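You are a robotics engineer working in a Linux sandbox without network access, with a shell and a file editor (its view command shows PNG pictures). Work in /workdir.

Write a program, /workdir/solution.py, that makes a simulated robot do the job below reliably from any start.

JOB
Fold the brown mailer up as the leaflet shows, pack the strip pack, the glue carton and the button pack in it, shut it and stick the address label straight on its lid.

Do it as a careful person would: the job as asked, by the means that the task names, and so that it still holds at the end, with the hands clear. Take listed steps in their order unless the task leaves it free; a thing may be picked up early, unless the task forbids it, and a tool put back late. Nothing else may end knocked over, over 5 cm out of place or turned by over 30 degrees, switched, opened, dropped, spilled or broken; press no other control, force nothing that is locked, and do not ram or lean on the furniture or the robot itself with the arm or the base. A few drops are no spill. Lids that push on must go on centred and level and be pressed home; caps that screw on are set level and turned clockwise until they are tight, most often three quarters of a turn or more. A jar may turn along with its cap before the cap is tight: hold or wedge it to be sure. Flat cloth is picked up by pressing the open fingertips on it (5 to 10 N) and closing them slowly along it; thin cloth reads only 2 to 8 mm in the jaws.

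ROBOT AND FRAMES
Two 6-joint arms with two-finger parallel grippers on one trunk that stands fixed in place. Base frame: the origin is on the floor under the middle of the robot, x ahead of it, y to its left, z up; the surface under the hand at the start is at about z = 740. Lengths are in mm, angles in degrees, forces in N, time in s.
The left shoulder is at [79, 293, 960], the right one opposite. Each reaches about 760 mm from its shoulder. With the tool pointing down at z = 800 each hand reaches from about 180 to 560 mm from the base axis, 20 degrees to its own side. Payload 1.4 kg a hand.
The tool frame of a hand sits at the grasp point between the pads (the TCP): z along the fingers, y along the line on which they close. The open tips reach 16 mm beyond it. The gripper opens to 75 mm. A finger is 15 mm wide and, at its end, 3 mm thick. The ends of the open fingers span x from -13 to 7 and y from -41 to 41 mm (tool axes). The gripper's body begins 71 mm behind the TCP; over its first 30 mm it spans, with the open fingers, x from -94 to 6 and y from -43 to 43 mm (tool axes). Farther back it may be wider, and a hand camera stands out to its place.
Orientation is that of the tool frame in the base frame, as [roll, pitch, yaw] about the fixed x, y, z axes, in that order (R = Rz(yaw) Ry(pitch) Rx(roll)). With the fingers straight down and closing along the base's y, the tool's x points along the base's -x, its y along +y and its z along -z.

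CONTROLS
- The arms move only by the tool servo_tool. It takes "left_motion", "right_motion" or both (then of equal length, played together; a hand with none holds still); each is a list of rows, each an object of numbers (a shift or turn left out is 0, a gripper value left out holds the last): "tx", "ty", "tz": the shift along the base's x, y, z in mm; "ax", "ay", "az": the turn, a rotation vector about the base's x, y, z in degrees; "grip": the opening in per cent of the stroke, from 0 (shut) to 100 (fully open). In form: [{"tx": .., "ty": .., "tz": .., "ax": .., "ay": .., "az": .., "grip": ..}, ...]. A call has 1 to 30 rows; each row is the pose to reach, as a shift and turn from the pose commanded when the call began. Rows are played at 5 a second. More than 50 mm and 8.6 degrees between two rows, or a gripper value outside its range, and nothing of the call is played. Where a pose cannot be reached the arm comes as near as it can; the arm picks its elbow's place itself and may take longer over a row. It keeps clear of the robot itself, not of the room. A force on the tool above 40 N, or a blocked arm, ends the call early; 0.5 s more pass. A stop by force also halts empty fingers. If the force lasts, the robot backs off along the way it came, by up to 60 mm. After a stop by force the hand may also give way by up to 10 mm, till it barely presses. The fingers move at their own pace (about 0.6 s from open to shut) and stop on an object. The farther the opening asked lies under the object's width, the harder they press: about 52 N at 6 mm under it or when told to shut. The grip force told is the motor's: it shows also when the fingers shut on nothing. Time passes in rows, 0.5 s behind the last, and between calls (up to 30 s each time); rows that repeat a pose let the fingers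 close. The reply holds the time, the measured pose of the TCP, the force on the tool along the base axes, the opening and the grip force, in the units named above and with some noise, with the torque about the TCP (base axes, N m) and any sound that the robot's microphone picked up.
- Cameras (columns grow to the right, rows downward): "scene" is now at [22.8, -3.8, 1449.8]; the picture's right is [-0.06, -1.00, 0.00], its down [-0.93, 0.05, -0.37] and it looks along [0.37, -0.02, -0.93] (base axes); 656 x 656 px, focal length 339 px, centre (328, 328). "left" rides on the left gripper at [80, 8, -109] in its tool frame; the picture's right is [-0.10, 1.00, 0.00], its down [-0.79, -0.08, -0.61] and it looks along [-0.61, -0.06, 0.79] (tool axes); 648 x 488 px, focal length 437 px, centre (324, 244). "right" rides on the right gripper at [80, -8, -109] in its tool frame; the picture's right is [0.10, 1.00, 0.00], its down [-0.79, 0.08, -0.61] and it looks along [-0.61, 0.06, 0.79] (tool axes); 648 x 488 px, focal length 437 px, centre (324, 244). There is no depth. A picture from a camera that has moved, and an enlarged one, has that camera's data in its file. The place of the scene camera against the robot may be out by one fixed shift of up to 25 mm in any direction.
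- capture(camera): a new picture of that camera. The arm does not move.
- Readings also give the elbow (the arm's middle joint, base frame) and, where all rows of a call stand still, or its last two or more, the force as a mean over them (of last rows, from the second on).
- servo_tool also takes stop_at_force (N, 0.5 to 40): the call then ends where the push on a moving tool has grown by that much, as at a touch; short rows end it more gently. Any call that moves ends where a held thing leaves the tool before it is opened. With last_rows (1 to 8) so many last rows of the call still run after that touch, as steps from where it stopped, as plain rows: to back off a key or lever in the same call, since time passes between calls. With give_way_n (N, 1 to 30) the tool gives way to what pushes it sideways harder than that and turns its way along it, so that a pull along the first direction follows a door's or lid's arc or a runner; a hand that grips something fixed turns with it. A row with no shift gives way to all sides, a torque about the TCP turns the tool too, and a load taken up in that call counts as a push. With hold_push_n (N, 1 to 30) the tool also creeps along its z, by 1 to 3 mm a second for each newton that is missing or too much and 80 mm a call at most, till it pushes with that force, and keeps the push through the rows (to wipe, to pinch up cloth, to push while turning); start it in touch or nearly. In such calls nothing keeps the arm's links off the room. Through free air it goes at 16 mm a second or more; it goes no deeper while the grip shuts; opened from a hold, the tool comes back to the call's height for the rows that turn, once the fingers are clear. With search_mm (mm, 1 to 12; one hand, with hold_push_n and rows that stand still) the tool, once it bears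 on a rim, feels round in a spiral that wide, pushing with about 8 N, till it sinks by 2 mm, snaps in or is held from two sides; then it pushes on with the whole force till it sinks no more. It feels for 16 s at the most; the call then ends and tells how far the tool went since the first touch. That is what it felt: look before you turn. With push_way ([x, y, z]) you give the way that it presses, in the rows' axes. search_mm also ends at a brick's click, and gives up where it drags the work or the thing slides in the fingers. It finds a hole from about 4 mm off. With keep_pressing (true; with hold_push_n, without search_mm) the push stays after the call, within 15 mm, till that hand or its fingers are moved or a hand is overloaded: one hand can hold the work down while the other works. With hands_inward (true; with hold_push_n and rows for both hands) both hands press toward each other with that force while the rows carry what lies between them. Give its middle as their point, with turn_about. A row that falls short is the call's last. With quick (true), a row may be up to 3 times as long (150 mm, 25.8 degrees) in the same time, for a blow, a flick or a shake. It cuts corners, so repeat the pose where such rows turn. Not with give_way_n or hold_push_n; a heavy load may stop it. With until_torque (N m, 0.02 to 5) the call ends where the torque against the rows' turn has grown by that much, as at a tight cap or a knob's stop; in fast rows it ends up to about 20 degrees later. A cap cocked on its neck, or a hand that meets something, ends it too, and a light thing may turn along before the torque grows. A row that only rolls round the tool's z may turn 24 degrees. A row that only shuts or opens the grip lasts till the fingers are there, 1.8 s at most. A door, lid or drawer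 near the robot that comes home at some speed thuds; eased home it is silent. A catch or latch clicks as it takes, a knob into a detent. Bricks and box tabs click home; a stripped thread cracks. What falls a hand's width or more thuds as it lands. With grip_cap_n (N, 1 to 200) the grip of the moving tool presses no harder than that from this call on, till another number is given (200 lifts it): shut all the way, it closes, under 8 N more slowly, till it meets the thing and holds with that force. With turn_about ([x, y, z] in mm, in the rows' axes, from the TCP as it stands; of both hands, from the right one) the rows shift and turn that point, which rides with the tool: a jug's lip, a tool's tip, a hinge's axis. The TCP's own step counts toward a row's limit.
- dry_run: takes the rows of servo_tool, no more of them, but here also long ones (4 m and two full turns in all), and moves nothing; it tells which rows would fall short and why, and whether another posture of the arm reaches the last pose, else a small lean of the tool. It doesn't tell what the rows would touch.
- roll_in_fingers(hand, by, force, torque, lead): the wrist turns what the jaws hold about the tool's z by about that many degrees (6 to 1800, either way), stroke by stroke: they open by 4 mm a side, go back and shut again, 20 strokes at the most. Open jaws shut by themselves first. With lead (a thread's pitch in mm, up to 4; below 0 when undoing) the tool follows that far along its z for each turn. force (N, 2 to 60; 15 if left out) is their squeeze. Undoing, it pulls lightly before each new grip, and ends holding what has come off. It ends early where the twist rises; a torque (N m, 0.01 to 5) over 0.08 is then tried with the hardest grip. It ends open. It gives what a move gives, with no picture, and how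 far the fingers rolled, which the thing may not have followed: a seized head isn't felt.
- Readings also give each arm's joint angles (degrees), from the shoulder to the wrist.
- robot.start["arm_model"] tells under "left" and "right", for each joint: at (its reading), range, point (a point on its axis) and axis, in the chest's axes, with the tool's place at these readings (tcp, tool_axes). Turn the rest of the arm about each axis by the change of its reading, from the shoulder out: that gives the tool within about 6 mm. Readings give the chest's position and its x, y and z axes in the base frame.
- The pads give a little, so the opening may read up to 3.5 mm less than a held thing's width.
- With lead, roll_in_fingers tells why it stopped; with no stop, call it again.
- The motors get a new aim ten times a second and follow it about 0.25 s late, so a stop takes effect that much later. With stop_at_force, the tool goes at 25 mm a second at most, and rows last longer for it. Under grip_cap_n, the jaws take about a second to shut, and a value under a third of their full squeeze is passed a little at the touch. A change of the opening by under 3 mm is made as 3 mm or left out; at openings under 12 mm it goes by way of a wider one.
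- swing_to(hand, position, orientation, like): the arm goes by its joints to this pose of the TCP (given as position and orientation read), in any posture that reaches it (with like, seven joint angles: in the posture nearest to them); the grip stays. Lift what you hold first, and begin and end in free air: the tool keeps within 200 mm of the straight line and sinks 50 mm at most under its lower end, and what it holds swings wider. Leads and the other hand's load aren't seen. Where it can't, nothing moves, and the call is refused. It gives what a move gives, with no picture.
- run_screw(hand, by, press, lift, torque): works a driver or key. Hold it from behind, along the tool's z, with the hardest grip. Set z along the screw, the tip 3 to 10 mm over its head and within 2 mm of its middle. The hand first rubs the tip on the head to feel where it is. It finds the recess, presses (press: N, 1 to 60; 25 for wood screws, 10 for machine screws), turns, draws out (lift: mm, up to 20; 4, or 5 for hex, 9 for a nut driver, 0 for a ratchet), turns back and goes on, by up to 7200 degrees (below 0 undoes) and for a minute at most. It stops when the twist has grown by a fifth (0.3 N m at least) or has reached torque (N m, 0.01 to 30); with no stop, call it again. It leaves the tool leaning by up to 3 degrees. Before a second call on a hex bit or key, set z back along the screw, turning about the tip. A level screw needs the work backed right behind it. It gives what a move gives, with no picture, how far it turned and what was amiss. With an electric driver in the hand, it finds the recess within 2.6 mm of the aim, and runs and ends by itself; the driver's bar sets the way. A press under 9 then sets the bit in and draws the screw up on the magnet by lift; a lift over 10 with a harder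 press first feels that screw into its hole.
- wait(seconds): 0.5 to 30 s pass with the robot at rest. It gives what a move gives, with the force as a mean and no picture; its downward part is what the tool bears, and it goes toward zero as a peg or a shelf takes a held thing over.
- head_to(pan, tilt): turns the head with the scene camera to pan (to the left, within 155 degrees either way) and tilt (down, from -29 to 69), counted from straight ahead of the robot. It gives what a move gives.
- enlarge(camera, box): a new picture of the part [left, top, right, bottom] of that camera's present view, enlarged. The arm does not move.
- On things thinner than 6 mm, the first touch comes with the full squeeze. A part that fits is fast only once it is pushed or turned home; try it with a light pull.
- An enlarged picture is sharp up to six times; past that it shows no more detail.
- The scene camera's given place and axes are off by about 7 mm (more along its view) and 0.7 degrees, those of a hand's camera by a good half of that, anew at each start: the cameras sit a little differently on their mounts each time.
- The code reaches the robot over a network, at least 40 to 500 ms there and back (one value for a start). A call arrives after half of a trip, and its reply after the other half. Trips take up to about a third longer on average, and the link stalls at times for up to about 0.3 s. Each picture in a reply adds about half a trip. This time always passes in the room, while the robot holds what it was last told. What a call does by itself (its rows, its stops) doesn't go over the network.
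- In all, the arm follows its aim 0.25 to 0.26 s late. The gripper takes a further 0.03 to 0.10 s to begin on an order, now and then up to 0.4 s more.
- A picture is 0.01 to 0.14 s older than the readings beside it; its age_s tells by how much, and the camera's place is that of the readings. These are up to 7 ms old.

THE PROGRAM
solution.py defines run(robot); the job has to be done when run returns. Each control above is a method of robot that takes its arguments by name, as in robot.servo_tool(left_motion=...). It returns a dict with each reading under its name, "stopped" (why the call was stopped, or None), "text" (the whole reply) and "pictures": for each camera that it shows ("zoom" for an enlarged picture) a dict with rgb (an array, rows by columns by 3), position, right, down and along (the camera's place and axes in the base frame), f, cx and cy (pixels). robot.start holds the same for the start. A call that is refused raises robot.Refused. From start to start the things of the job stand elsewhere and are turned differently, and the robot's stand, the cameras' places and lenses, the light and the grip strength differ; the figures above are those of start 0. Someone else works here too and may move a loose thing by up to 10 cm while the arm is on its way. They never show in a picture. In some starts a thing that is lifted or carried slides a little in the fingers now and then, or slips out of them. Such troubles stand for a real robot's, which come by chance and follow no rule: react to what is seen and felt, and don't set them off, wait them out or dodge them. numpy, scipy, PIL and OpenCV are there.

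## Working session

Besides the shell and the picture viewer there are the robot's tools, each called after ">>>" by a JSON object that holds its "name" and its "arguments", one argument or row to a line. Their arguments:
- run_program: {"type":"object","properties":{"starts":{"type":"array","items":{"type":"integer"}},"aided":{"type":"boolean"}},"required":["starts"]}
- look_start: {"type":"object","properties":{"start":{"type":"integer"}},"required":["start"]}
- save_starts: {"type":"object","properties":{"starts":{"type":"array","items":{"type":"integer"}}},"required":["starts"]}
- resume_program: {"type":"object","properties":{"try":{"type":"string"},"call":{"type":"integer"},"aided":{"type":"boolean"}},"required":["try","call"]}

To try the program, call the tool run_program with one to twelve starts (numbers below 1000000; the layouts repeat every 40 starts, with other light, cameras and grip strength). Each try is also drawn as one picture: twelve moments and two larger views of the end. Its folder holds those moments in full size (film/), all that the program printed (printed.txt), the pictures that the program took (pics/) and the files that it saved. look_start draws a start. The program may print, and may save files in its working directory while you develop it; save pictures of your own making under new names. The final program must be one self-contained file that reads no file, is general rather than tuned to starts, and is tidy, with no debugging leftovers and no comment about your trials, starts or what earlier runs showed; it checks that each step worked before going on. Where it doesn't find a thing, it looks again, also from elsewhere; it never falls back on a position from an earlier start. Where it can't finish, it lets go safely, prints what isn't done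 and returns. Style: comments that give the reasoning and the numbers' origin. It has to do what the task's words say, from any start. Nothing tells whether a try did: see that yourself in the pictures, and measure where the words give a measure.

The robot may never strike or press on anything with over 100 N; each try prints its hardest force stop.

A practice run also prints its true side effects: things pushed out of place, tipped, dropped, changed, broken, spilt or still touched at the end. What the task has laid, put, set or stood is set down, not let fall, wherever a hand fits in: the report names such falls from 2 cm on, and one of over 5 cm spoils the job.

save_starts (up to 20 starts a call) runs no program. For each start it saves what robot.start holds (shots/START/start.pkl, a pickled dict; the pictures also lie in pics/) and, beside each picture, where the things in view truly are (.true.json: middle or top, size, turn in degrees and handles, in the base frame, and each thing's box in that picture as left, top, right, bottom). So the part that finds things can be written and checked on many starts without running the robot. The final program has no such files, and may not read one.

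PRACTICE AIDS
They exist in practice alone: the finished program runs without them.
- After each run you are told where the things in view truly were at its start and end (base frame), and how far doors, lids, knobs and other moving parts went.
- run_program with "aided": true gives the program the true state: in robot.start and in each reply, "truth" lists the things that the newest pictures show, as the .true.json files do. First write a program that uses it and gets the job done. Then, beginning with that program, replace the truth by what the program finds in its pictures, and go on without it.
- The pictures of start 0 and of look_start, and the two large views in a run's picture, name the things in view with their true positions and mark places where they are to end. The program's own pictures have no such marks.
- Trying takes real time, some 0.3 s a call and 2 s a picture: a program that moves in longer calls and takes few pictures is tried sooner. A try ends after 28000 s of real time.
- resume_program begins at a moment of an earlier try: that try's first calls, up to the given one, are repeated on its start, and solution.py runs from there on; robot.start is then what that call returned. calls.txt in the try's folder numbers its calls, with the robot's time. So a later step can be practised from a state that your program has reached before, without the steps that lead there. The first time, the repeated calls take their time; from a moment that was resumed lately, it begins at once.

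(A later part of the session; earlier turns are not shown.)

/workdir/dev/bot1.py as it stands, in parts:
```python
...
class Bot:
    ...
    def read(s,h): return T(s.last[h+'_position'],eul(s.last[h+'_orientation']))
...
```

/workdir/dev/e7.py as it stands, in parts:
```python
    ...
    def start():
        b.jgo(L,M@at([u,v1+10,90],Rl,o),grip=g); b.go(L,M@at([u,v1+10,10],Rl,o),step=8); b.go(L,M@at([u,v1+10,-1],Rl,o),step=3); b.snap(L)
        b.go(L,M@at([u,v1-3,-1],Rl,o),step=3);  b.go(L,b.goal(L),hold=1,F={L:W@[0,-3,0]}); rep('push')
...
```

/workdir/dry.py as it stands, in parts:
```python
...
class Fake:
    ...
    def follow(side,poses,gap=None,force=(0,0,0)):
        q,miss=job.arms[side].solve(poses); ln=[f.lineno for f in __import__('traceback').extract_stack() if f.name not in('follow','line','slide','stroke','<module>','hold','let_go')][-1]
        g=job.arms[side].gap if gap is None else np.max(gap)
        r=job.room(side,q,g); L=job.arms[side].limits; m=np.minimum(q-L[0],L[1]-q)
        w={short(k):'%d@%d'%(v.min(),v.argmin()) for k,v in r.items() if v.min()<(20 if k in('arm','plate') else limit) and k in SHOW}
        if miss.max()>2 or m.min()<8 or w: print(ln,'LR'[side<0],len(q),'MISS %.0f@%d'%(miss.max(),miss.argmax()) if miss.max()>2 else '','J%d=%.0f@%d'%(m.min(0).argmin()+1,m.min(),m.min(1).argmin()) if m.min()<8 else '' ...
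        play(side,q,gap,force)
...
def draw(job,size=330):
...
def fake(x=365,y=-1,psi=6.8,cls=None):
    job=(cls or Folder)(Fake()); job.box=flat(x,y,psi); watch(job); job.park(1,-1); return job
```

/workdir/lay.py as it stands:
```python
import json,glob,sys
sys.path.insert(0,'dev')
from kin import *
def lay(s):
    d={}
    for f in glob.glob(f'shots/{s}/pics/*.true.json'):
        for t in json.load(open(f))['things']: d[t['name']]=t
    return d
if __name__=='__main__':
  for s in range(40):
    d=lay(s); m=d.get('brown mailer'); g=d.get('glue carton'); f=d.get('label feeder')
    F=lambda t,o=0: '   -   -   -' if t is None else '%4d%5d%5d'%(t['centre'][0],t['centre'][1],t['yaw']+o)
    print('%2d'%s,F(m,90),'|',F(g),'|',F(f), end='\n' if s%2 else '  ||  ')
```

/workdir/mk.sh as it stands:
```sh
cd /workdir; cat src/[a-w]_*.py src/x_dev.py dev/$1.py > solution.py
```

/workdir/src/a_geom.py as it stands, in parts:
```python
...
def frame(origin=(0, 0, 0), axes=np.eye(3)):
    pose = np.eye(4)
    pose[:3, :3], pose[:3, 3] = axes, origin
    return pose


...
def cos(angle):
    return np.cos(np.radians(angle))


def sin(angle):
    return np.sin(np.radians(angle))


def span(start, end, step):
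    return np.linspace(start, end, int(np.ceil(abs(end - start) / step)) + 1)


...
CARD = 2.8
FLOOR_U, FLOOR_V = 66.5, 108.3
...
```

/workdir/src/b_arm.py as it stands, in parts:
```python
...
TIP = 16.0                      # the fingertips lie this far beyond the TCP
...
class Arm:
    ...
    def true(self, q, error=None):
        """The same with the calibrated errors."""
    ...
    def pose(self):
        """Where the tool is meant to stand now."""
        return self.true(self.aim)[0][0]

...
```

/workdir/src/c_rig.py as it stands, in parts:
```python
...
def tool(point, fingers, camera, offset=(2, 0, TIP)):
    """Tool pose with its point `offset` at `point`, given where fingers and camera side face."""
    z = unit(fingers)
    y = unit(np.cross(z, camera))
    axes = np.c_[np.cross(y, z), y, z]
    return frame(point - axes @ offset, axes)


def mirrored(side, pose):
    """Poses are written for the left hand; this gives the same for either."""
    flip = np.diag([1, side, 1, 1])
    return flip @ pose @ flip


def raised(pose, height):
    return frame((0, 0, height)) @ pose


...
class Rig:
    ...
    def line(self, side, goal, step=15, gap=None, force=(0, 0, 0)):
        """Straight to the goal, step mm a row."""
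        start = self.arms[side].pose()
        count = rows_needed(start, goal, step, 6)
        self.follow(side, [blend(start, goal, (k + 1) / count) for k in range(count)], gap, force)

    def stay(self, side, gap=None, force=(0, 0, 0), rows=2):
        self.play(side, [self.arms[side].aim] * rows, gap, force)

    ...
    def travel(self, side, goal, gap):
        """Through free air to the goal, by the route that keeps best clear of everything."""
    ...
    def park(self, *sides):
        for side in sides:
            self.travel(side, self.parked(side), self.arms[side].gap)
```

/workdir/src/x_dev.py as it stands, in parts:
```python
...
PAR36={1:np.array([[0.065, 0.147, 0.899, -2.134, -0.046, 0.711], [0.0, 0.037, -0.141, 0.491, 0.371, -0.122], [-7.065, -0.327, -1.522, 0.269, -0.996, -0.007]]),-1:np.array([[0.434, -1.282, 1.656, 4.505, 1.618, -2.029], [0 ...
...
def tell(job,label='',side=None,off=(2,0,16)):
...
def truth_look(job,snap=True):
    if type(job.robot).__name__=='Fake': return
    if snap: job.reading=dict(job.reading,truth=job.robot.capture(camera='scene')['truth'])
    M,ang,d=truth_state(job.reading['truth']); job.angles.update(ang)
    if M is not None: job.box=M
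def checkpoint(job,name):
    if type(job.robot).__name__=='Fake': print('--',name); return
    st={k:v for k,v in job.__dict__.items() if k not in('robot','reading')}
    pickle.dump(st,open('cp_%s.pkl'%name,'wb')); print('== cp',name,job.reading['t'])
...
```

```bash
cd /workdir; cat runs/022_start36/printed.txt | head -60; ls runs/022_start36 runs/022_start36/film; cat dry.py; cat side.py
```

```text
== cp start 5.7
14 hold [-8.3 -0.  -9.9] box[365.   -0.8   6.9   0. ]
22 push [-6.5 -4.2 -0.1]
25 lifted [ -7.  -25.6  -4.5]
27 released 
== cp wing 26.6
37 under [11.2 13.2  4.3]
47 hold [-11.   -4.1  -5.1] box[363.6  -2.1   6.7   0. ]
51 front [ 0.5 -1.  -0.4]
55 down [-1.2  0.3  4.5]
66 hold [-11.2  -3.2  -8.9]
== cp fork 65.5
72 back [-5.1  2.1 -6.9]
75 rest [ 0.2  1.6 -0.4]
77 out [ 1.2  3.6 -1.3]
== cp half 77.2
runs/022_start36:
calls.txt
cp_fork.pkl
cp_half.pkl
cp_start.pkl
cp_wing.pkl
film
film.png
pics
printed.txt
solution.py

runs/022_start36/film:
00_0s.png
01_6s.png
02_12s.png
03_19s.png
04_25s.png
05_31s.png
06_44s.png
07_51s.png
08_56s.png
09_62s.png
10_77s.png
11_77s.png
import os,sys; os.chdir('/workdir')
exec(open('solution.py').read())
class Fake:
    fake=1
    def __init__(s): s.start=pickle.load(open('shots/36/start.pkl','rb'))
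    def servo_tool(s,**k): return dict(s.start,stopped=None,text='')
    def wait(s,**k): return s.start
def watch(job,limit=8):
    play=job.play; 
    def follow(side,poses,gap=None,force=(0,0,0)):
        q,miss=job.arms[side].solve(poses); ln=[f.lineno for f in __import__('traceback').extract_stack() if f.name not in('follow','line','slide','stroke','<module>','hold','let_go')][-1]
        g=job.arms[side].gap if gap is None else np.max(gap)
        r=job.room(side,q,g); L=job.arms[side].limits; m=np.minimum(q-L[0],L[1]-q)
        w={short(k):'%d@%d'%(v.min(),v.argmin()) for k,v in r.items() if v.min()<(20 if k in('arm','plate') else limit) and k in SHOW}
        if miss.max()>2 or m.min()<8 or w: print(ln,'LR'[side<0],len(q),'MISS %.0f@%d'%(miss.max(),miss.argmax()) if miss.max()>2 else '','J%d=%.0f@%d'%(m.min(0).argmin()+1,m.min(),m.min(1).argmin()) if m.min()<8 else '',w)
        play(side,q,gap,force)
    job.follow=follow
SHOW=['arm','plate']
def draw(job,size=330):
    out=[]; M=job.box; balls=[(a.balls(a.aim,a.gap)[0][0],a.balls(a.aim,a.gap)[1]) for a in job.arms.values()]
    for ax,sg in (((1,0),(-1,-1)),((0,2),(1,-1)),((1,2),(-1,-1))):
        im=np.full((size,size,3),255,'u1'); c=M[:3,3]+[20,0,150]; k=size/560
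        pr=lambda P:((np.asarray(P)-c)[...,ax]*sg*k+size/2)
        for col,(C,r) in zip([(200,60,60),(60,60,200)],balls):
            for p,rr in zip(pr(C),r): cv2.circle(im,tuple((p*8).astype(int).tolist()),int(rr*k*8),col,1,cv2.LINE_AA,3)
        for n,F in panel_frames(M,job.angles).items():
            P=PANELS[n][3]; cv2.polylines(im,[(pr(carry(F,np.c_[P,np.full(len(P),1.4)]))*8).astype('i4')],True,(0,110,0),1,cv2.LINE_AA,3)
        out.append(im)
    return np.hstack(out)
def fake(x=365,y=-1,psi=6.8,cls=None):
    job=(cls or Folder)(Fake()); job.box=flat(x,y,psi); watch(job); job.park(1,-1); return job
import sys
from PIL import Image
out=sys.argv[1]; n=int(sys.argv[2]); sc=float(sys.argv[3]); ims=[Image.open(f).convert('RGB') for f in sys.argv[4:]]
ims=[i.resize((int(i.width*sc),int(i.height*sc)),Image.LANCZOS) for i in ims]
w=max(i.width for i in ims);h=max(i.height for i in ims)
W=Image.new('RGB',(w*n,h*((len(ims)+n-1)//n)))
for k,i in enumerate(ims): W.paste(i,(k%n*w,k//n*h))
W.save(out)
```

View /workdir/start0/pics/000_scene.png

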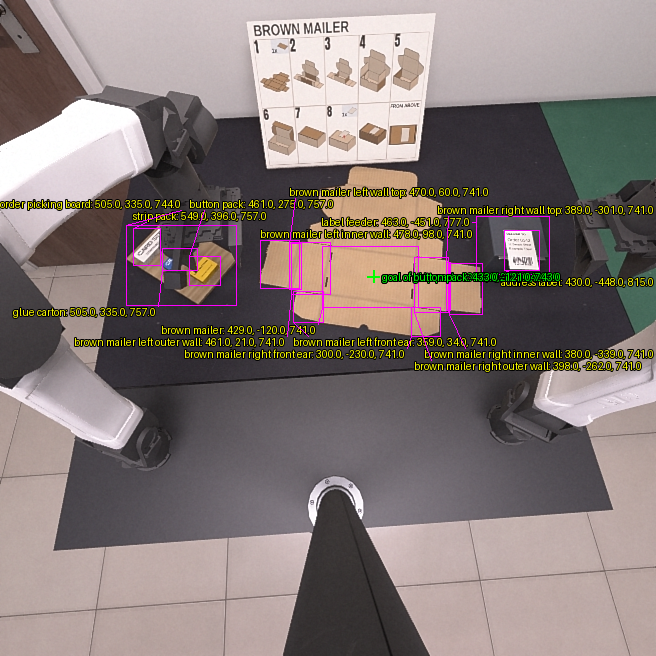

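```bash
cd /workdir; python3 side.py v/m.png 3 0.6 runs/022_start36/film/0[2-7]*; python3 -c "
from PIL import Image; print(Image.open('runs/022_start36/film/03_19s.png').size)"; ls v | head -50; ls runs/022_start36/pics; cat runs/022_start36/calls.txt | cut -c1-200 | head -40
```

```text
(640, 400)
a.png
cal36.pkl
m.png
m1.png
par36.pkl
rect.png
000_left.json
000_left.png
000_right.json
000_right.png
000_scene.json
000_scene.png
004_scene.json
004_scene.png
1 2.2 s servo_tool
2 5.7 s servo_tool
3 5.9 s capture
4 10.6 s servo_tool
5 12.2 s servo_tool
6 13.8 s servo_tool
7 16.9 s servo_tool
8 18.7 s servo_tool
9 20.5 s servo_tool
10 21.7 s servo_tool
11 24.9 s servo_tool
12 26.6 s servo_tool
13 31.4 s servo_tool
14 33.2 s servo_tool
15 36.8 s servo_tool
16 38.2 s servo_tool
17 39.6 s servo_tool
18 43.8 s servo_tool
19 45.5 s servo_tool
20 46.8 s servo_tool
21 50.9 s servo_tool
22 54.9 s servo_tool
23 56.0 s servo_tool
24 57.4 s servo_tool
25 62.3 s servo_tool
26 64.0 s servo_tool
27 65.5 s servo_tool
28 71.8 s servo_tool
29 75.4 s servo_tool
30 77.2 s servo_tool
```

View /workdir/v/m.png

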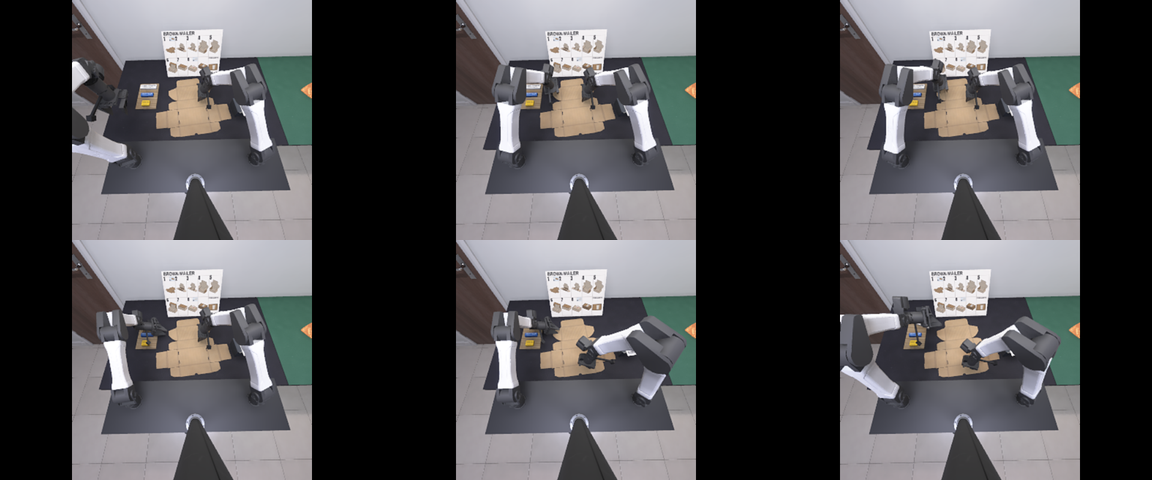

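```bash
cd /workdir; ls pics runs/003_start0/pics runs/004_start0/pics runs/005_start36/pics | head -80; python3 lay.py; cat fit0.py; cat fit2.py
```

```text
pics:

runs/003_start0/pics:
000_left.json
000_left.png
000_right.json
000_right.png
000_scene.json
000_scene.png
001_zoom.json
001_zoom.png
002_zoom.json
002_zoom.png
003_zoom.json
003_zoom.png
004_zoom.json
004_zoom.png
005_zoom.json
005_zoom.png
006_zoom.json
006_zoom.png
007_zoom.json
007_zoom.png

runs/004_start0/pics:
000_left.json
000_left.png
000_right.json
000_right.png
000_scene.json
000_scene.png
007_left.json
007_left.png
009_left.json
009_left.png
013_left.json
013_left.png

runs/005_start36/pics:
000_left.json
000_left.png
000_right.json
000_right.png
000_scene.json
000_scene.png
003_zoom.json
003_zoom.png
008_left.json
008_left.png
012_left.json
012_left.png
016_left.json
016_left.png
019_left.json
019_left.png
023_left.json
023_left.png
026_left.json
026_left.png
030_left.json
030_left.png
034_left.json
034_left.png
037_left.json
037_left.png
041_left.json
041_left.png
044_left.json
044_left.png
048_left.json
048_left.png
051_left.json
051_left.png
055_left.json
055_left.png
059_left.json
059_left.png
062_left.json
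062_left.png
066_left.json
 0  429 -120  -13 |  505  335  -36 |  463 -451  -96  ||   1  455  -73  -81 |  606  297  127 |  441 -507 -107
 2  448  100  -80 |  368  445   11 |  402 -356  -85  ||   3  364  138  -23 |  484  472   79 |    -   -   -
 4  318  147    4 |  585  443   94 |    -   -   -  ||   5  323   39    1 |  401  442   14 |    -   -   -
 6  314  -32  -26 |  437  376 -160 |    -   -   -  ||   7  317    0  -16 |  617  340  -53 |    -   -   -
 8  343  -75    2 |  404  369  122 |    -   -   -  ||   9  381   70   -3 |  568  505  -18 |  493 -286  -66
10  304  -31  -30 |  424  349  119 |    -   -   -  ||  11  383  -22   11 |  456  385  -32 |  457 -403  -83
12  317  111   13 |  564  506  109 |    -   -   -  ||  13  408   42   16 |  438  406   59 |    -   -   -
14  325  203  -19 |  544  539  -29 |    -   -   -  ||  15  333   54   -9 |  605  324  -63 |    -   -   -
16  405  161  -12 |  662  498    5 |  492 -264  -77  ||  17  402    5  -18 |  621  377   -2 |    -   -   -
18  401   38  -85 |  600  336  118 |    -   -   -  ||  19  367   18   19 |  611  413  134 |  396 -359  -81
20  341   57   31 |  593  433 -104 |    -   -   -  ||  21  340   14    5 |  584  378  -83 |    -   -   -
22  411  -56  -12 |  624  310  -21 |    -   -   -  ||  23  341  -64    8 |  617  332  158 |    -   -   -
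24  413  212   -2 |  648  549   14 |    -   -   -  ||  25  358  -11   20 |  521  343   20 |  455 -463  -75
26  402  -27    8 |  443  433  -48 |  480 -359  -56  ||  27  329  -50   16 |  519  390  128 |    -   -   -
28  346   84   18 |  387  511  -54 |    -   -   -  ||  29  366   72  -17 |  484  472  142 |  456 -291  -97
30  302  -17  -16 |  589  327 -103 |    -   -   -  ||  31  373  -41    6 |  490  441  125 |    -   -   -
32  417  -39   31 |  475  337  -98 |    -   -   -  ||  33  343   22  -10 |  477  483  113 |    -   -   -
34  305  181   -2 |  522  520  -13 |    -   -   -  ||  35  391   54  -14 |  448  474  128 |  506 -314  -85
36  365   -1    7 |  542  343  -90 |  406 -338  -82  ||  37  417  116    0 |  643  444  179 |    -   -   -
38  421  -47    7 |  685  271  -39 |    -   -   -  ||  39  330  -62   15 |  577  266   86 |    -   -   -
import sys; sys.path.insert(0,'dev')
from kin import *
import cv2
from scipy.optimize import least_squares
from scipy.ndimage import map_coordinates
np.set_printoptions(precision=1,suppress=True,linewidth=200)
HALF=[(-128,0),(-129.5,5.5),(-133.5,9.5),(-139,11),(-139,105),(-137.5,105),(-134.5,142),(-121.5,166),(-73,166),(-69.5,163),(-68,163),(-68,181.3),(-64.2,181.3),(-61.3,258),(61.3,258),(64.2,181.3),(68,181.3),(68,163),(69.5,163),(73,166),(121.5,166),(134.5,142),(137.5,105),(139.6,105),(139.6,97.6),(142,97.6),(143.5,108),(148,119),(157,131),(172,145),(195,161.5),(240,161.5),(263,97.6),(269.1,97.6),(269.1,93),(315,93),(326,90),(334,82),(336.5,71),(336.5,0)]
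def outline(H=HALF):
    H=np.array(H,float); return np.vstack([H,(H[1:-1]*[1,-1])[::-1]])
SL=[np.array([(a*21.5,b*99.2),(a*49,b*99.2),(a*49,b*103.6),(a*21.5,b*103.6)]) for a in(1,-1) for b in (1,-1)]
def samples(poly,hole=False,step=4):
    P=[];N=[];I=[]
    area=np.sum(poly[:,0]*np.roll(poly[:,1],-1)-poly[:,1]*np.roll(poly[:,0],-1))
    for i,(a,b) in enumerate(zip(poly,np.roll(poly,-1,0))):
        L=np.linalg.norm(b-a)
        if L<4.2: continue
        d=(b-a)/L; n=np.array([d[1],-d[0]])*np.sign(area)*(-1 if hole else 1); k=max(1,int(L/step))
        for t in (np.arange(k)+.5)/k: P.append(a+t*(b-a)); N.append(n); I.append((i,t))
    return np.array(P),np.array(N),np.array(I)
def brown(rgb):
    x=cv2.GaussianBlur(rgb.astype('f'),(0,0),.7); return x[...,0]-x[...,2]+.15*x[...,0]
def proj(C,p,P):
    X=(P-C[:3,3])@C[:3,:3]; return X[:,:2]/np.maximum(X[:,2:],1)*p['f']+[p['cx'],p['cy']],X[:,2]
def pert(C,x): return C@T(x[:3],rv(x[3:]))
ALL=[samples(outline())]+[samples(s,True) for s in SL]
P2=np.vstack([a[0] for a in ALL]); N2=np.vstack([a[1] for a in ALL])
P3=np.c_[P2,np.full(len(P2),2.8)]; N3=np.c_[N2,np.zeros(len(P2))]
def fit(p,C,ranges=(45,30,20,12,6,4,3)):
    B=brown(p['rgb']); H,W=B.shape; C0=C; x=np.zeros(6)
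    for r in ranges:
        C=pert(C0,x); uv,z=proj(C,p,P3); t=proj(C,p,P3+np.cross(N3,[0,0,1]))[0]-uv; n=np.c_[t[:,1],-t[:,0]]; n/=np.linalg.norm(n,axis=1)[:,None]+1e-9
        n*=np.sign(np.sum(n*(proj(C,p,P3+N3)[0]-uv),1))[:,None]
        ok=(z>40)&(uv[:,0]>3)&(uv[:,0]<W-3)&(uv[:,1]>3)&(uv[:,1]<H-3)
        if 'mask' in p: ok&=~p['mask'][np.clip(uv[:,1].astype(int),0,H-1),np.clip(uv[:,0].astype(int),0,W-1)]
        s=np.arange(-r,r+.1,.5); Q=uv[:,None]+s[None,:,None]*n[:,None]-.5
        V=map_coordinates(B,[Q[...,1],Q[...,0]],order=1,mode='nearest'); G=V[:,:-2]-V[:,2:]
        if 'mask' in p: G=G*(map_coordinates(p['mask'].astype('f'),[Q[:,1:-1,1],Q[:,1:-1,0]],order=0,mode='nearest')<.5)
        k=np.clip(np.argmax(np.minimum(G,25)*(1-.3*np.abs(s[1:-1])/r)+G*.01,1),1,G.shape[1]-2); i=np.arange(len(k))
        for _ in range(3): k=np.clip(k+(G[i,k+1]>G[i,k])*1-(G[i,k-1]>G[i,k])*1,1,G.shape[1]-2)
        g=G[i,k]; d=s[1:-1][k]+.5*np.clip((G[i,k-1]-G[i,k+1])/(2*(G[i,k-1]-2*g+G[i,k+1])-1e-6),-1,1)
        ok&=g>8; tgt=uv+d[:,None]*n
        if ok.sum()<30: return None
        f=lambda x: np.r_[np.sum((proj(pert(C0,x),p,P3[ok])[0]-tgt[ok])*n[ok],1),x*np.array([.1]*3+[.3]*3)*r/10]
        o=least_squares(f,x,loss='cauchy',f_scale=r/5); x=o.x
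    res=f(x)[:-6]; J=o.jac[:-6]
    return dict(C=pert(C0,x),res=res,ok=ok,tgt=tgt,n=n,inl=np.mean(abs(res)<1),cov=np.linalg.inv(J.T@J+1e-6*np.eye(6)))
if __name__=='__main__':
    D=pickle.load(open(sys.argv[1]+'/log.pkl','rb')); M=T([365,-1,740],Rz(7))
    out=[]
    for h in SIDES:
      for op in (0,1):
        L=[l for l in D['log'] if l['cam']==h and (l['read'][h+'_finger_gap']>30)==op]
        mx=np.max([brown(l['pic']['rgb']) for l in L],0); m=cv2.dilate((mx<35).astype('u1'),np.ones((7,7)))>0
        m[:165]=0; m[400:]=1
        for l in L: l['pic']['mask']=m
    for k,l in enumerate(D['log']):
        C0=inv(M)@camT(l['pic']); best=None
        for d in ([0,0,0],[3,0,0],[-3,0,0],[0,3,0],[0,-3,0]):
            o=fit(l['pic'],pert(C0,np.r_[0,0,0,d]))
            if o and (best is None or o['inl']*o['ok'].sum()>best['inl']*best['ok'].sum()): best=o
        l['fit']=o=best
        if o: print(k,l['cam'],o['ok'].sum(),round(o['inl'],2),o['C'][:3,3]-C0[:3,3],rvec(o['C'][:3,:3]@C0[:3,:3].T),np.sqrt(np.diag(o['cov'])).max().round(1))
    pickle.dump(D,open('v/cal36.pkl','wb'))
from fit0 import *
np.set_printoptions(precision=2,suppress=True,linewidth=200)
D=pickle.load(open('v/cal36.pkl','rb')); 
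ch={h:Chain(D['start']['arm_model'][h]) for h in SIDES}
L=[l for l in D['log'] if l['fit'] and l['cam'] in SIDES]
def grav(c,q):
    # gravity torques (Nm) with rough link masses
    M,P,A=c.fk(q,True); pts=[(1,1.2,(P[1]+P[2])/2),(2,.9,(P[2]+P[3])/2),(3,.45,P[4]),(4,.4,P[5]),(5,.75,M[:3,:3]@[-35,0,-100]+M[:3,3])]
    t=np.zeros(6)
    for j,m,x in pts:
        for i in range(j+1): t[i]+=np.cross((x-P[i])/1000,[0,0,-9.81*m])@A[i]
    return t
for l in L:
    h=l['cam'];r=l['read']; l['q']=q=np.array(r[h+'_joint angles'])[J6]; l['M']=T(r[h+'_position'],eul(r[h+'_orientation'])); l['F']=ch[h].fk(q); l['g']=grav(ch[h],q)
    l['Cr']=camT(l['pic']); l['TC']=inv(l['M'])@l['Cr']
    J=ch[h].jac(q)[1]; l['tau']=J[:3].T@r[h+'_force']*180/np.pi/1000+J[3:].T@r[h+'_ft_torque']
    l['W']=np.linalg.cholesky(np.linalg.inv(l['fit']['cov']+np.diag([.3]*3+[.01]*3))).T
for h in SIDES: print(h,np.mean([l['TC'] for l in L if l['cam']==h],0)[:3].round(4).tolist(),np.std([l['TC'][:3,3] for l in L if l['cam']==h],0))
TC={h:[l['TC'] for l in L if l['cam']==h][3] for h in SIDES}
def model(x,use,show=False):
    Mm=T([365+x[0],-1+x[1],740+x[2]],Rz(6.8+x[3])); res=[];E=[]
    for l in L:
        h=l['cam']; y=x[4+36*SIDES.index(h):][:36].reshape(6,6)*np.array(use)[:,None]
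        dq=y[0]+y[2]*l['g']+y[3]*np.tanh(l['g']/.1)+y[4]*np.tanh(l['tau']/[.5,.5,.5,.1,.1,.1])
        B=T([60,300*(1 if h=='left' else -1),920]); Bx=B@T(y[5,:3],rv(y[5,3:]))@inv(B)
        Tt=Bx@ch[h].fk(l['q']+dq)@inv(l['F'])@l['M']
        C=inv(Mm)@pert(Tt@TC[h],y[1]); d=inv(l['fit']['C'])@C; e=np.r_[d[:3,3],rvec(d[:3,:3])]
        res.append(l['W']@e); tip=inv(TC[h])@[0,0,16,1]; E.append(np.r_[(C@tip-l['fit']['C']@tip)[:3],e[3:]])
    if show: return np.array(E)
    sig=np.r_[.3,.3,.1,.1,np.tile(np.r_[[3]*6,[3]*3,[.5]*3,[.5]*6,[1]*6,[1]*6,[5]*3,[1]*3],2)]
    return np.r_[np.concatenate(res),x/sig]
good=np.array([np.sqrt(np.diag(l['fit']['cov'])).max()<1.6 for l in L])


def gn(f,x,it=3):
    for _ in range(it):
        r=f(x); J=np.array([(f(x+1e-3*e)-r)/1e-3 for e in np.eye(len(x))]).T; x=x-np.linalg.lstsq(J,r,rcond=None)[0]
    return x,.5*np.sum(f(x)**2)
for use in ([1,1,0,0,0,1],[1,1,1,0,0,0],[1,1,1,0,0,1],[1,1,1,1,0,1],[1,1,1,1,1,1]):
    x,c=gn(lambda x:model(x,use),np.zeros(76),2); E=model(x,use,True)
    print(use,'cost',round(c),'rms',np.sqrt(np.mean(E[good]**2,0)),x[:4])
    if use[2]: print(np.hstack([x[4:40].reshape(6,6),x[40:].reshape(6,6)])[np.array(use)>0])
x,c=gn(lambda x:model(x,[1,1,1,0,0,1]),np.zeros(76),2)
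pickle.dump({h:x[4+36*i:][:36].reshape(6,6)[[0,1,2,5]] for i,h in enumerate(SIDES)},open('v/par36.pkl','wb'))
```

```bash
cd /workdir; python3 side.py v/m.png 2 1 runs/003_start0/pics/001_zoom.png runs/003_start0/pics/002_zoom.png; python3 -c "
import pickle
s=pickle.load(open('shots/36/start.pkl','rb'))
print([k for k in s]); print(s['text'][:1500])
import json
for t in json.load(open('shots/36/pics/000_scene.true.json')) : print(t)
" | cut -c1-400 | head -60
```

```text
['stopped', 'text', 't', 'left_position', 'left_orientation', 'left_force', 'left_ft_torque', 'left_finger_gap', 'left_grasp_force', 'left_joint angles', 'left_elbow', 'right_position', 'right_orientation', 'right_force', 'right_ft_torque', 'right_finger_gap', 'right_grasp_force', 'right_joint angles', 'right_elbow', 'chest position', 'chest axes', 'head pan, tilt', 'pictures', 'arm_model']
t: 0.0
left_position: [222.9, 503.3, 998.9]
left_orientation: [179.4, -0.7, -179.0]
left_force: [0.6, 0.8, -0.2]
left_ft_torque: [0.05, -0.02, 0.0]
left_finger_gap: 75.1
left_grasp_force: 0.0
left_joint angles: [-44.0, 4.2, 0.0, 96.1, 79.9, 90.9, -43.1]
left_elbow: [88.1, 326.8, 1223.0]
right_position: [322.7, -80.1, 955.7]
right_orientation: [179.6, 0.5, -178.7]
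right_force: [-0.2, 0.6, 1.0]
right_ft_torque: [0.03, 0.0, 0.0]
right_finger_gap: 75.1
right_grasp_force: 0.1
right_joint angles: [35.7, 23.0, 0.0, 82.3, 74.1, 89.9, 34.4]
right_elbow: [159.9, -228.0, 1202.8]
chest position: [-0.1, 0.0, 960.1]
chest axes: [[1.0, 0.0004, 0.0], [-0.0004, 1.0, 0.0], [0.0, 0.0, 1.0]]
head pan, tilt: [-1.2, 66.8]
time_s
things
```

View /workdir/v/m.png

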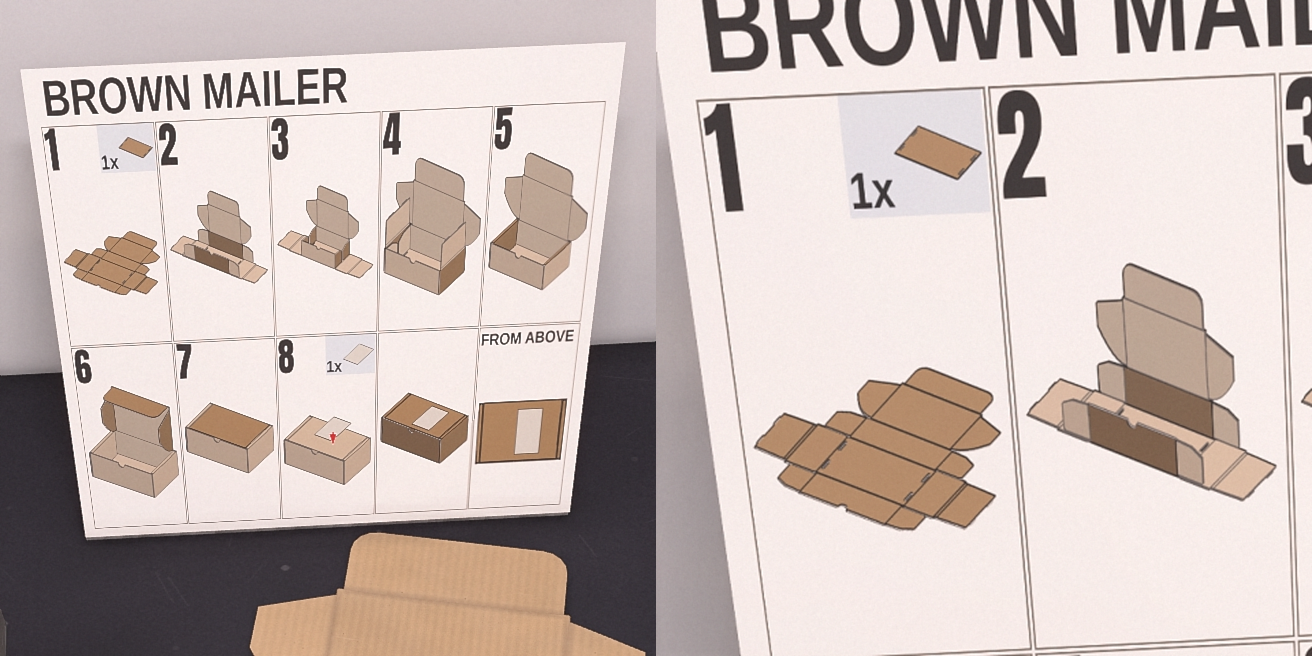

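```bash
cd /workdir; python3 - <<'E'
import json
d=json.load(open('shots/36/pics/000_scene.true.json'))
for t in d['things']: print({k:v for k,v in t.items() if k!='box'})
E
cat lay.py; python3 side.py v/m.png 5 0.42 $(for s in 4 6 10 30 34 12 14 1 2 18; do echo shots/$s/pics/000_scene.png; done)
```

```text
{'name': 'brown mailer', 'centre': [365.0, -1.0, 741.0], 'size': [216.0, 133.0, 3.0], 'yaw': -83.0, 'tilt': 0, 'foot_top_z': [740.0, 743.0]}
{'name': 'strip pack', 'centre': [617.0, 342.0, 757.0], 'size': [125.0, 36.0, 16.0], 'yaw': -90.0, 'tilt': 0, 'foot_top_z': [749.0, 765.0]}
{'name': 'brown mailer inside', 'top': [369.0, 0.0, 743.0], 'size': [172.0, 106.0], 'yaw': -83.0}
{'name': 'glue carton', 'centre': [542.0, 343.0, 757.0], 'size': [92.0, 30.0, 17.0], 'yaw': -90.0, 'tilt': 0, 'foot_top_z': [749.0, 766.0]}
{'name': 'button pack', 'centre': [467.0, 343.0, 757.0], 'size': [56.0, 42.0, 16.0], 'yaw': -90.0, 'tilt': 0, 'foot_top_z': [749.0, 765.0]}
{'name': 'address label', 'centre': [374.0, -343.0, 815.0], 'size': [62.0, 100.0, 0.0], 'yaw': -82.0, 'tilt': 0, 'foot_top_z': [814.0, 816.0]}
{'name': 'brown mailer right front ear', 'centre': [280.0, -147.0, 741.0], 'handles': [[287.0, -171.0, 741.0]], 'moves': 'turns', 'axis': [-0.99, -0.12, 0.0], 'pivot': [274.0, -117.0, 741.0], 'now': -0.0, 'shut_open': [90.0, 0.0]}
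{'name': 'brown mailer right outer wall', 'centre': [382.0, -145.0, 741.0], 'moves': 'turns', 'axis': [-0.99, -0.12, 0.0], 'pivot': [378.0, -108.0, 741.0], 'now': 0.0, 'shut_open': [90.0, 0.0]}
{'name': 'brown mailer front wall', 'centre': [263.0, -13.0, 741.0], 'moves': 'turns', 'axis': [-0.12, 0.99, 0.0], 'pivot': [299.0, -9.0, 741.0], 'now': 0.0, 'shut_open': [90.0, 0.0]}
{'name': 'brown mailer right wall top', 'centre': [387.0, -184.0, 741.0], 'moves': 'turns', 'axis': [-0.99, -0.12, 0.0], 'pivot': [386.0, -181.0, 741.0], 'now': 0.0, 'shut_open': [90.0, 0.0]}
{'name': 'brown mailer right inner wall', 'centre': [391.0, -223.0, 741.0], 'handles': [[395.0, -251.0, 741.0]], 'moves': 'turns', 'axis': [-0.99, -0.12, 0.0], 'pivot': [387.0, -188.0, 741.0], 'now': 0.0, 'shut_open': [90.0, 0.0]}
{'name': 'brown mailer right back ear', 'centre': [482.0, -123.0, 741.0], 'handles': [[481.0, -147.0, 741.0]], 'moves': 'turns', 'axis': [-0.99, -0.12, 0.0], 'pivot': [480.0, -93.0, 741.0], 'now': 0.0, 'shut_open': [90.0, 0.0]}
{'name': 'brown mailer back wall', 'centre': [467.0, 11.0, 741.0], 'moves': 'turns', 'axis': [0.12, -0.99, 0.0], 'pivot': [431.0, 7.0, 741.0], 'now': -0.0, 'shut_open': [90.0, 0.0]}
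{'name': 'brown mailer left front ear', 'centre': [248.0, 121.0, 741.0], 'handles': [[249.0, 146.0, 741.0]], 'moves': 'turns', 'axis': [0.99, 0.12, 0.0], 'pivot': [249.0, 91.0, 741.0], 'now': -0.0, 'shut_open': [90.0, 0.0]}
{'name': 'label feeder', 'centre': [406.0, -338.0, 777.0], 'size': [120.0, 118.0, 75.0], 'yaw': -82.0, 'tilt': 0, 'foot_top_z': [740.0, 815.0]}
{'name': 'brown mailer left outer wall', 'centre': [348.0, 143.0, 741.0], 'moves': 'turns', 'axis': [0.99, 0.12, 0.0], 'pivot': [352.0, 107.0, 741.0], 'now': 0.0, 'shut_open': [90.0, 0.0]}
import json,glob,sys
sys.path.insert(0,'dev')
from kin import *
def lay(s):
    d={}
    for f in glob.glob(f'shots/{s}/pics/*.true.json'):
        for t in json.load(open(f))['things']: d[t['name']]=t
    return d
if __name__=='__main__':
  for s in range(40):
    d=lay(s); m=d.get('brown mailer'); g=d.get('glue carton'); f=d.get('label feeder')
    F=lambda t,o=0: '   -   -   -' if t is None else '%4d%5d%5d'%(t['centre'][0],t['centre'][1],t['yaw']+o)
    print('%2d'%s,F(m,90),'|',F(g),'|',F(f), end='\n' if s%2 else '  ||  ')
```

View /workdir/v/m.png

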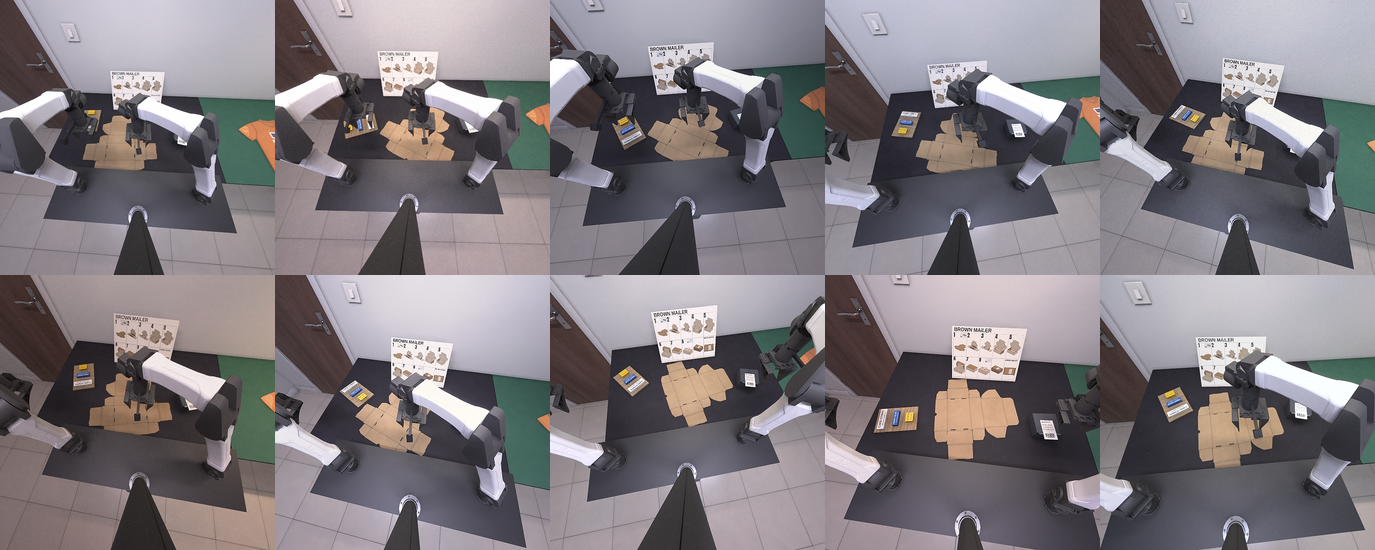

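```bash
cd /workdir
cat > src/e_fold.py <<'E'


# ---------------------------------------------------------------- folding

TO_ROBOT, OUTWARD = (-1, 0, 0), (0, 1, 0)


def lean(sideways, forward=0):
    """Direction of a left hand's fingers that lean inward and away from the robot."""
    return np.array([sin(forward) * cos(sideways), -sin(sideways), -cos(forward) * cos(sideways)])


def pad(point, fingers, camera, gap, push):
    """Tool pose with the end of that finger at `point` whose inner face looks along `push`."""
    across = tool((0, 0, 0), fingers, camera)[:3, 1]
    return tool(point, fingers, camera, (2, -np.sign(across @ push) * gap / 2, TIP))


def ramp(x, *knots):
    """Piecewise linear in x through the (x, y) knots."""
    return np.interp(x, *zip(*knots))


class Folder(Rig):

    def on_box(self, side, pose):
        return self.box @ mirrored(side, pose)

    def stroke(self, side, poses, gap=None, force=(0, 0, 0)):
        """Follow poses and forces that are written for the left hand in the mailer's frame."""
        force = np.array(force) * [1, side, 1] @ self.box[:3, :3].T
        self.follow(side, [self.on_box(side, pose) for pose in poses], gap, force)

    def slide(self, side, goal, step=5, gap=None, force=(0, 0, 0)):
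        force = np.array(force) * [1, side, 1] @ self.box[:3, :3].T
        self.line(side, self.on_box(side, goal), step, gap, force)

    def reach(self, side, goal, gap):
        self.travel(side, self.on_box(side, goal), gap)

    def hold(self, side, u, v, fingers, camera=TO_ROBOT, force=20, gap=0):
        """Press the card on the table with the fingertips."""
        spot = tool((u, v, CARD), fingers, camera)
        self.reach(side, raised(spot, 25), gap)
        self.slide(side, spot, 8)
        self.stay(side, force=(0, 0, -force))

    def let_go(self, side):
        self.stay(side, rows=1)
        self.line(side, raised(self.arms[side].pose(), 30), 10)

    def rub_front(self, side, v, hinge, push, lift, angle, tilt=8):
        """Rub the blank's front edge up with a finger's pad, round the crease at u = hinge."""
        radius, gap = hinge + 139, 70

        def at(a, out=0, up=0):
            point = (hinge - radius * cos(a) - out, v, radius * sin(a) + up)
            return pad(point, lean(0, tilt), OUTWARD, gap, (1, 0, 0))

        self.reach(side, at(0, 10, 25), gap)
        self.slide(side, at(0, 10), 6)
        self.slide(side, at(0, 0, -1), 3, force=(0, 0, -3)); tell(self,'edge',side,(2,35,16))
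        self.stroke(side, [at(0, 0, -1)] * 2, force=(push, 0, -3)); tell(self,'push',side,(2,35,16))
        arc = span(0, angle, 250 / radius)[1:]
        for part in np.array_split(arc, 4):
            along, across = np.c_[cos(part), 0 * part, -sin(part)], np.c_[sin(part), 0 * part, cos(part)]
            self.stroke(side, [at(a) for a in part],
                        force=push * along + lift * np.minimum(part / 12, 1)[:, None] * across); tell(self,'up %d'%part[-1],side,(2,35,16))
        return at

    def crease_back(self, s):
        self.hold(-s, 108, 10, lean(10, 10), (-0.3, 1, 0)); tell(self,'hold',-s)
        at = self.rub_front(s, 40, FLOOR_U, 5, 1.5, 55)
        back = span(55, 25, 3)
        self.stroke(s, [at(a) for a in back], force=[(3 * cos(a), 0, -3 * sin(a)) for a in back]); tell(self,'eased')
        self.slide(s, at(25, 15), 8); tell(self,'off')
        self.let_go(-s); tell(self,'free')
E
cat > dev/f1.py <<'E'
def trial(robot):
    job=Folder(robot)
    for s in (1,-1): job.arms[s].error=PAR36[s]
    job.park(1,-1); truth_look(job); checkpoint(job,'start')
    s=1
    job.hold(-s, 30, 20, lean(15, 0), (-0.3, 1, 0),25); tell(job,'hold',-s)
    at=job.rub_front(s,35,-66.5,9,3.6,12)
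    job.slide(s,at(12,15),8); tell(job,'off')
    job.let_go(-s); truth_look(job,False)
    job.crease_back(s); truth_look(job); checkpoint(job,'creased')
E
sh mk.sh f1; python3 - <<'E'
exec(open('dry.py').read())
job=fake(); Folder=lambda r:job; trial(job.robot)
E
```

```text
-- start
466 L 12   {'arm': '-12@11'}
466 L 11   {'arm': '-39@10'}
466 L 11   {'arm': '-40@1'}
474 L 11   {'arm': '-40@4'}
475 L 2   {'arm': '3@0'}
476 R 3   {'arm': '12@0'}
-- creased
```

```bash
cd /workdir; python3 - <<'E'
exec(open('dry.py').read())
job=fake(); s=1
ims=[]
for hv,hl,cam,pv in ((-10,25,(-0.3,1,0),50),(20,30,(-1,0,0),50),(40,30,(-1,0,0),70)):
    job=fake(); print(hv,hl,cam,pv)
    job.hold(-s, 108, hv, lean(hl, 10), cam); job.rub_front(s,pv,FLOOR_U,5,1.5,50); job.angles={}; ims.append(draw(job,400))
cv2.imwrite('v/a.png',np.vstack(ims))
E
```

```text
-10 25 (-0.3, 1, 0) 50Traceback (most recent call last):
  File "<stdin>", line 6, in <module>
  File "<string>", line 444, in hold
  File "<string>", line 435, in slide
  File "<string>", line 338, in line
  File "<string>", line 11, in follow
IndexError: list index out of range
```

View /workdir/v/a.png

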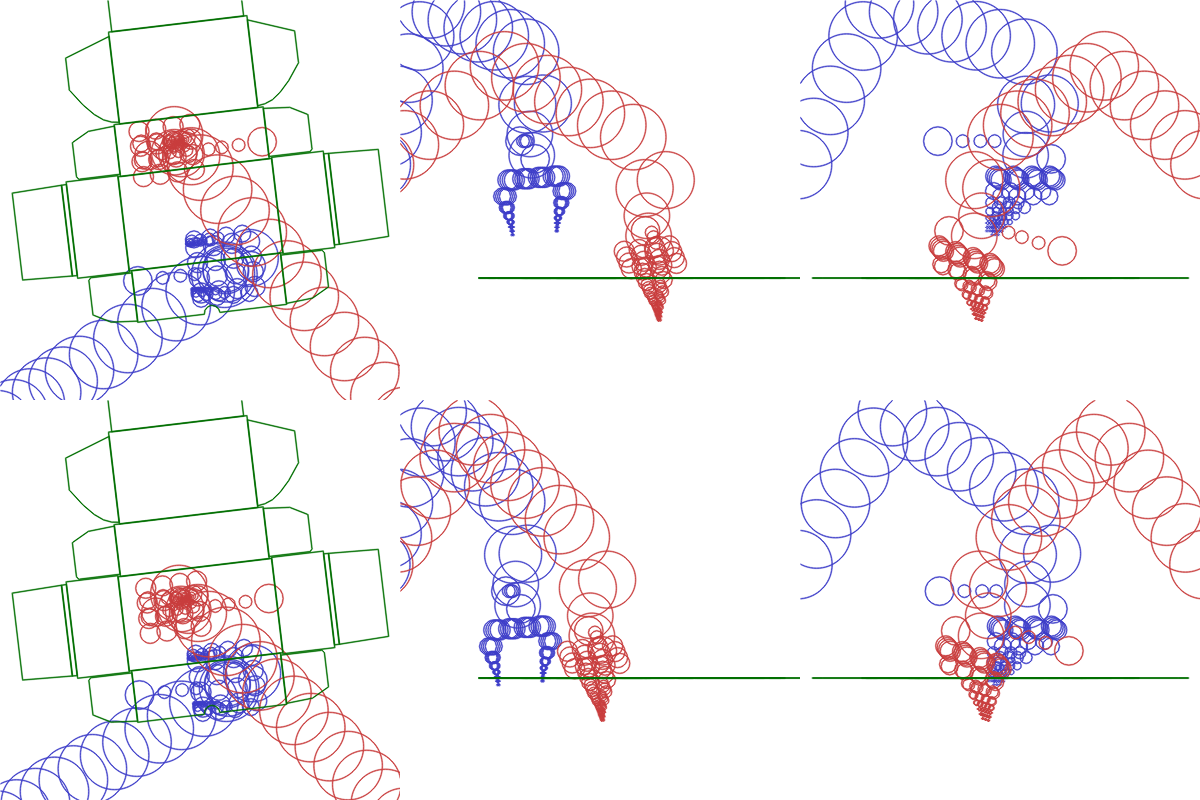

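```bash
cd /workdir; sed -i "s/ln=\[f.lineno for f in __import__('traceback').extract_stack() if f.name not in('follow','line','slide','stroke','<module>','hold','let_go')\]\[-1\]/ln=([0]+[f.lineno for f in __import__('traceback').extract_stack() if f.name not in('follow','line','slide','stroke','<module>','hold','let_go')])[-1]/" dry.py
python3 - <<'E'
exec(open('dry.py').read())
job=fake(); s=1
ims=[]
for hv,hl,cam,pv in ((30,25,(-0.3,1,0),50),(30,30,(-1,0,0),50),(30,35,(-1,0,0),60)):
    job=fake(); print(hv,hl,cam,pv)
    job.hold(-s, 108, hv, lean(hl, 10), cam); job.rub_front(s,pv,FLOOR_U,5,1.5,50); job.angles={}; ims.append(draw(job,330))
cv2.imwrite('v/a.png',np.vstack(ims[:2]))
E
```

```text
30 25 (-0.3, 1, 0) 50
466 L 10   {'arm': '17@9'}
466 L 10   {'arm': '12@7'}
30 30 (-1, 0, 0) 50
30 35 (-1, 0, 0) 60
```

View /workdir/v/a.png

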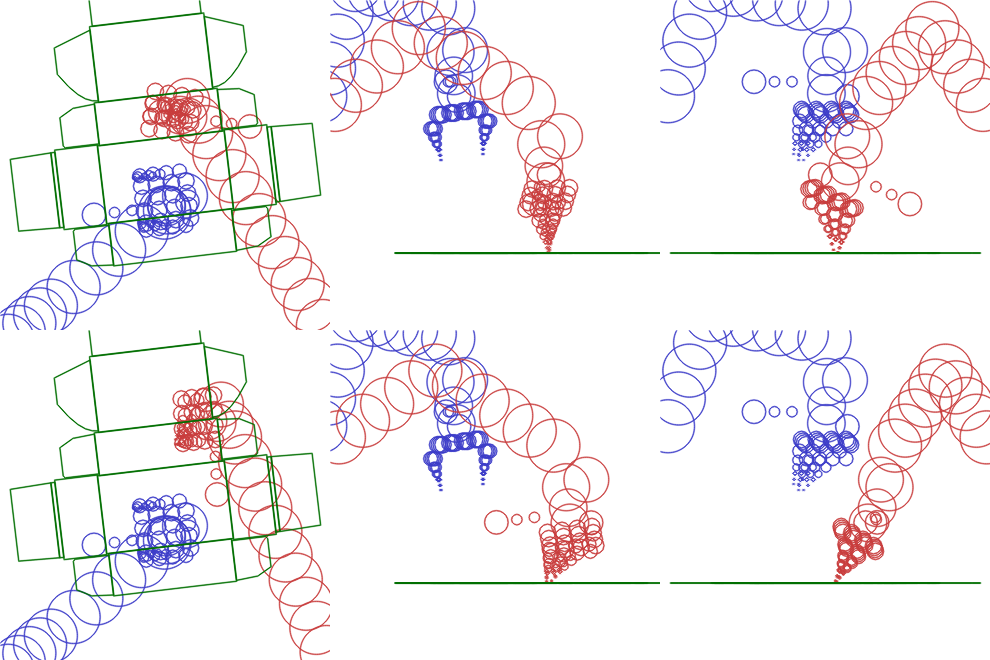

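```bash
cd /workdir; sed -i "s/self.hold(-s, 108, 10, lean(10, 10), (-0.3, 1, 0))/self.hold(-s, 108, 35, lean(28, 10), (-0.3, 1, 0))/; s/self.rub_front(s, 40, FLOOR_U/self.rub_front(s, 50, FLOOR_U/" src/e_fold.py
sed -i "s/job.hold(-s, 30, 20, lean(15, 0)/job.hold(-s, 30, 20, lean(22, 0)/" dev/f1.py
cat > smoke.py <<'E'
exec(open('/workdir/dry.py').read())
job=fake(); Folder=lambda r:job; trial(job.robot)
E
sh mk.sh f1; python3 smoke.py
```

```text
-- start
-- creased
```

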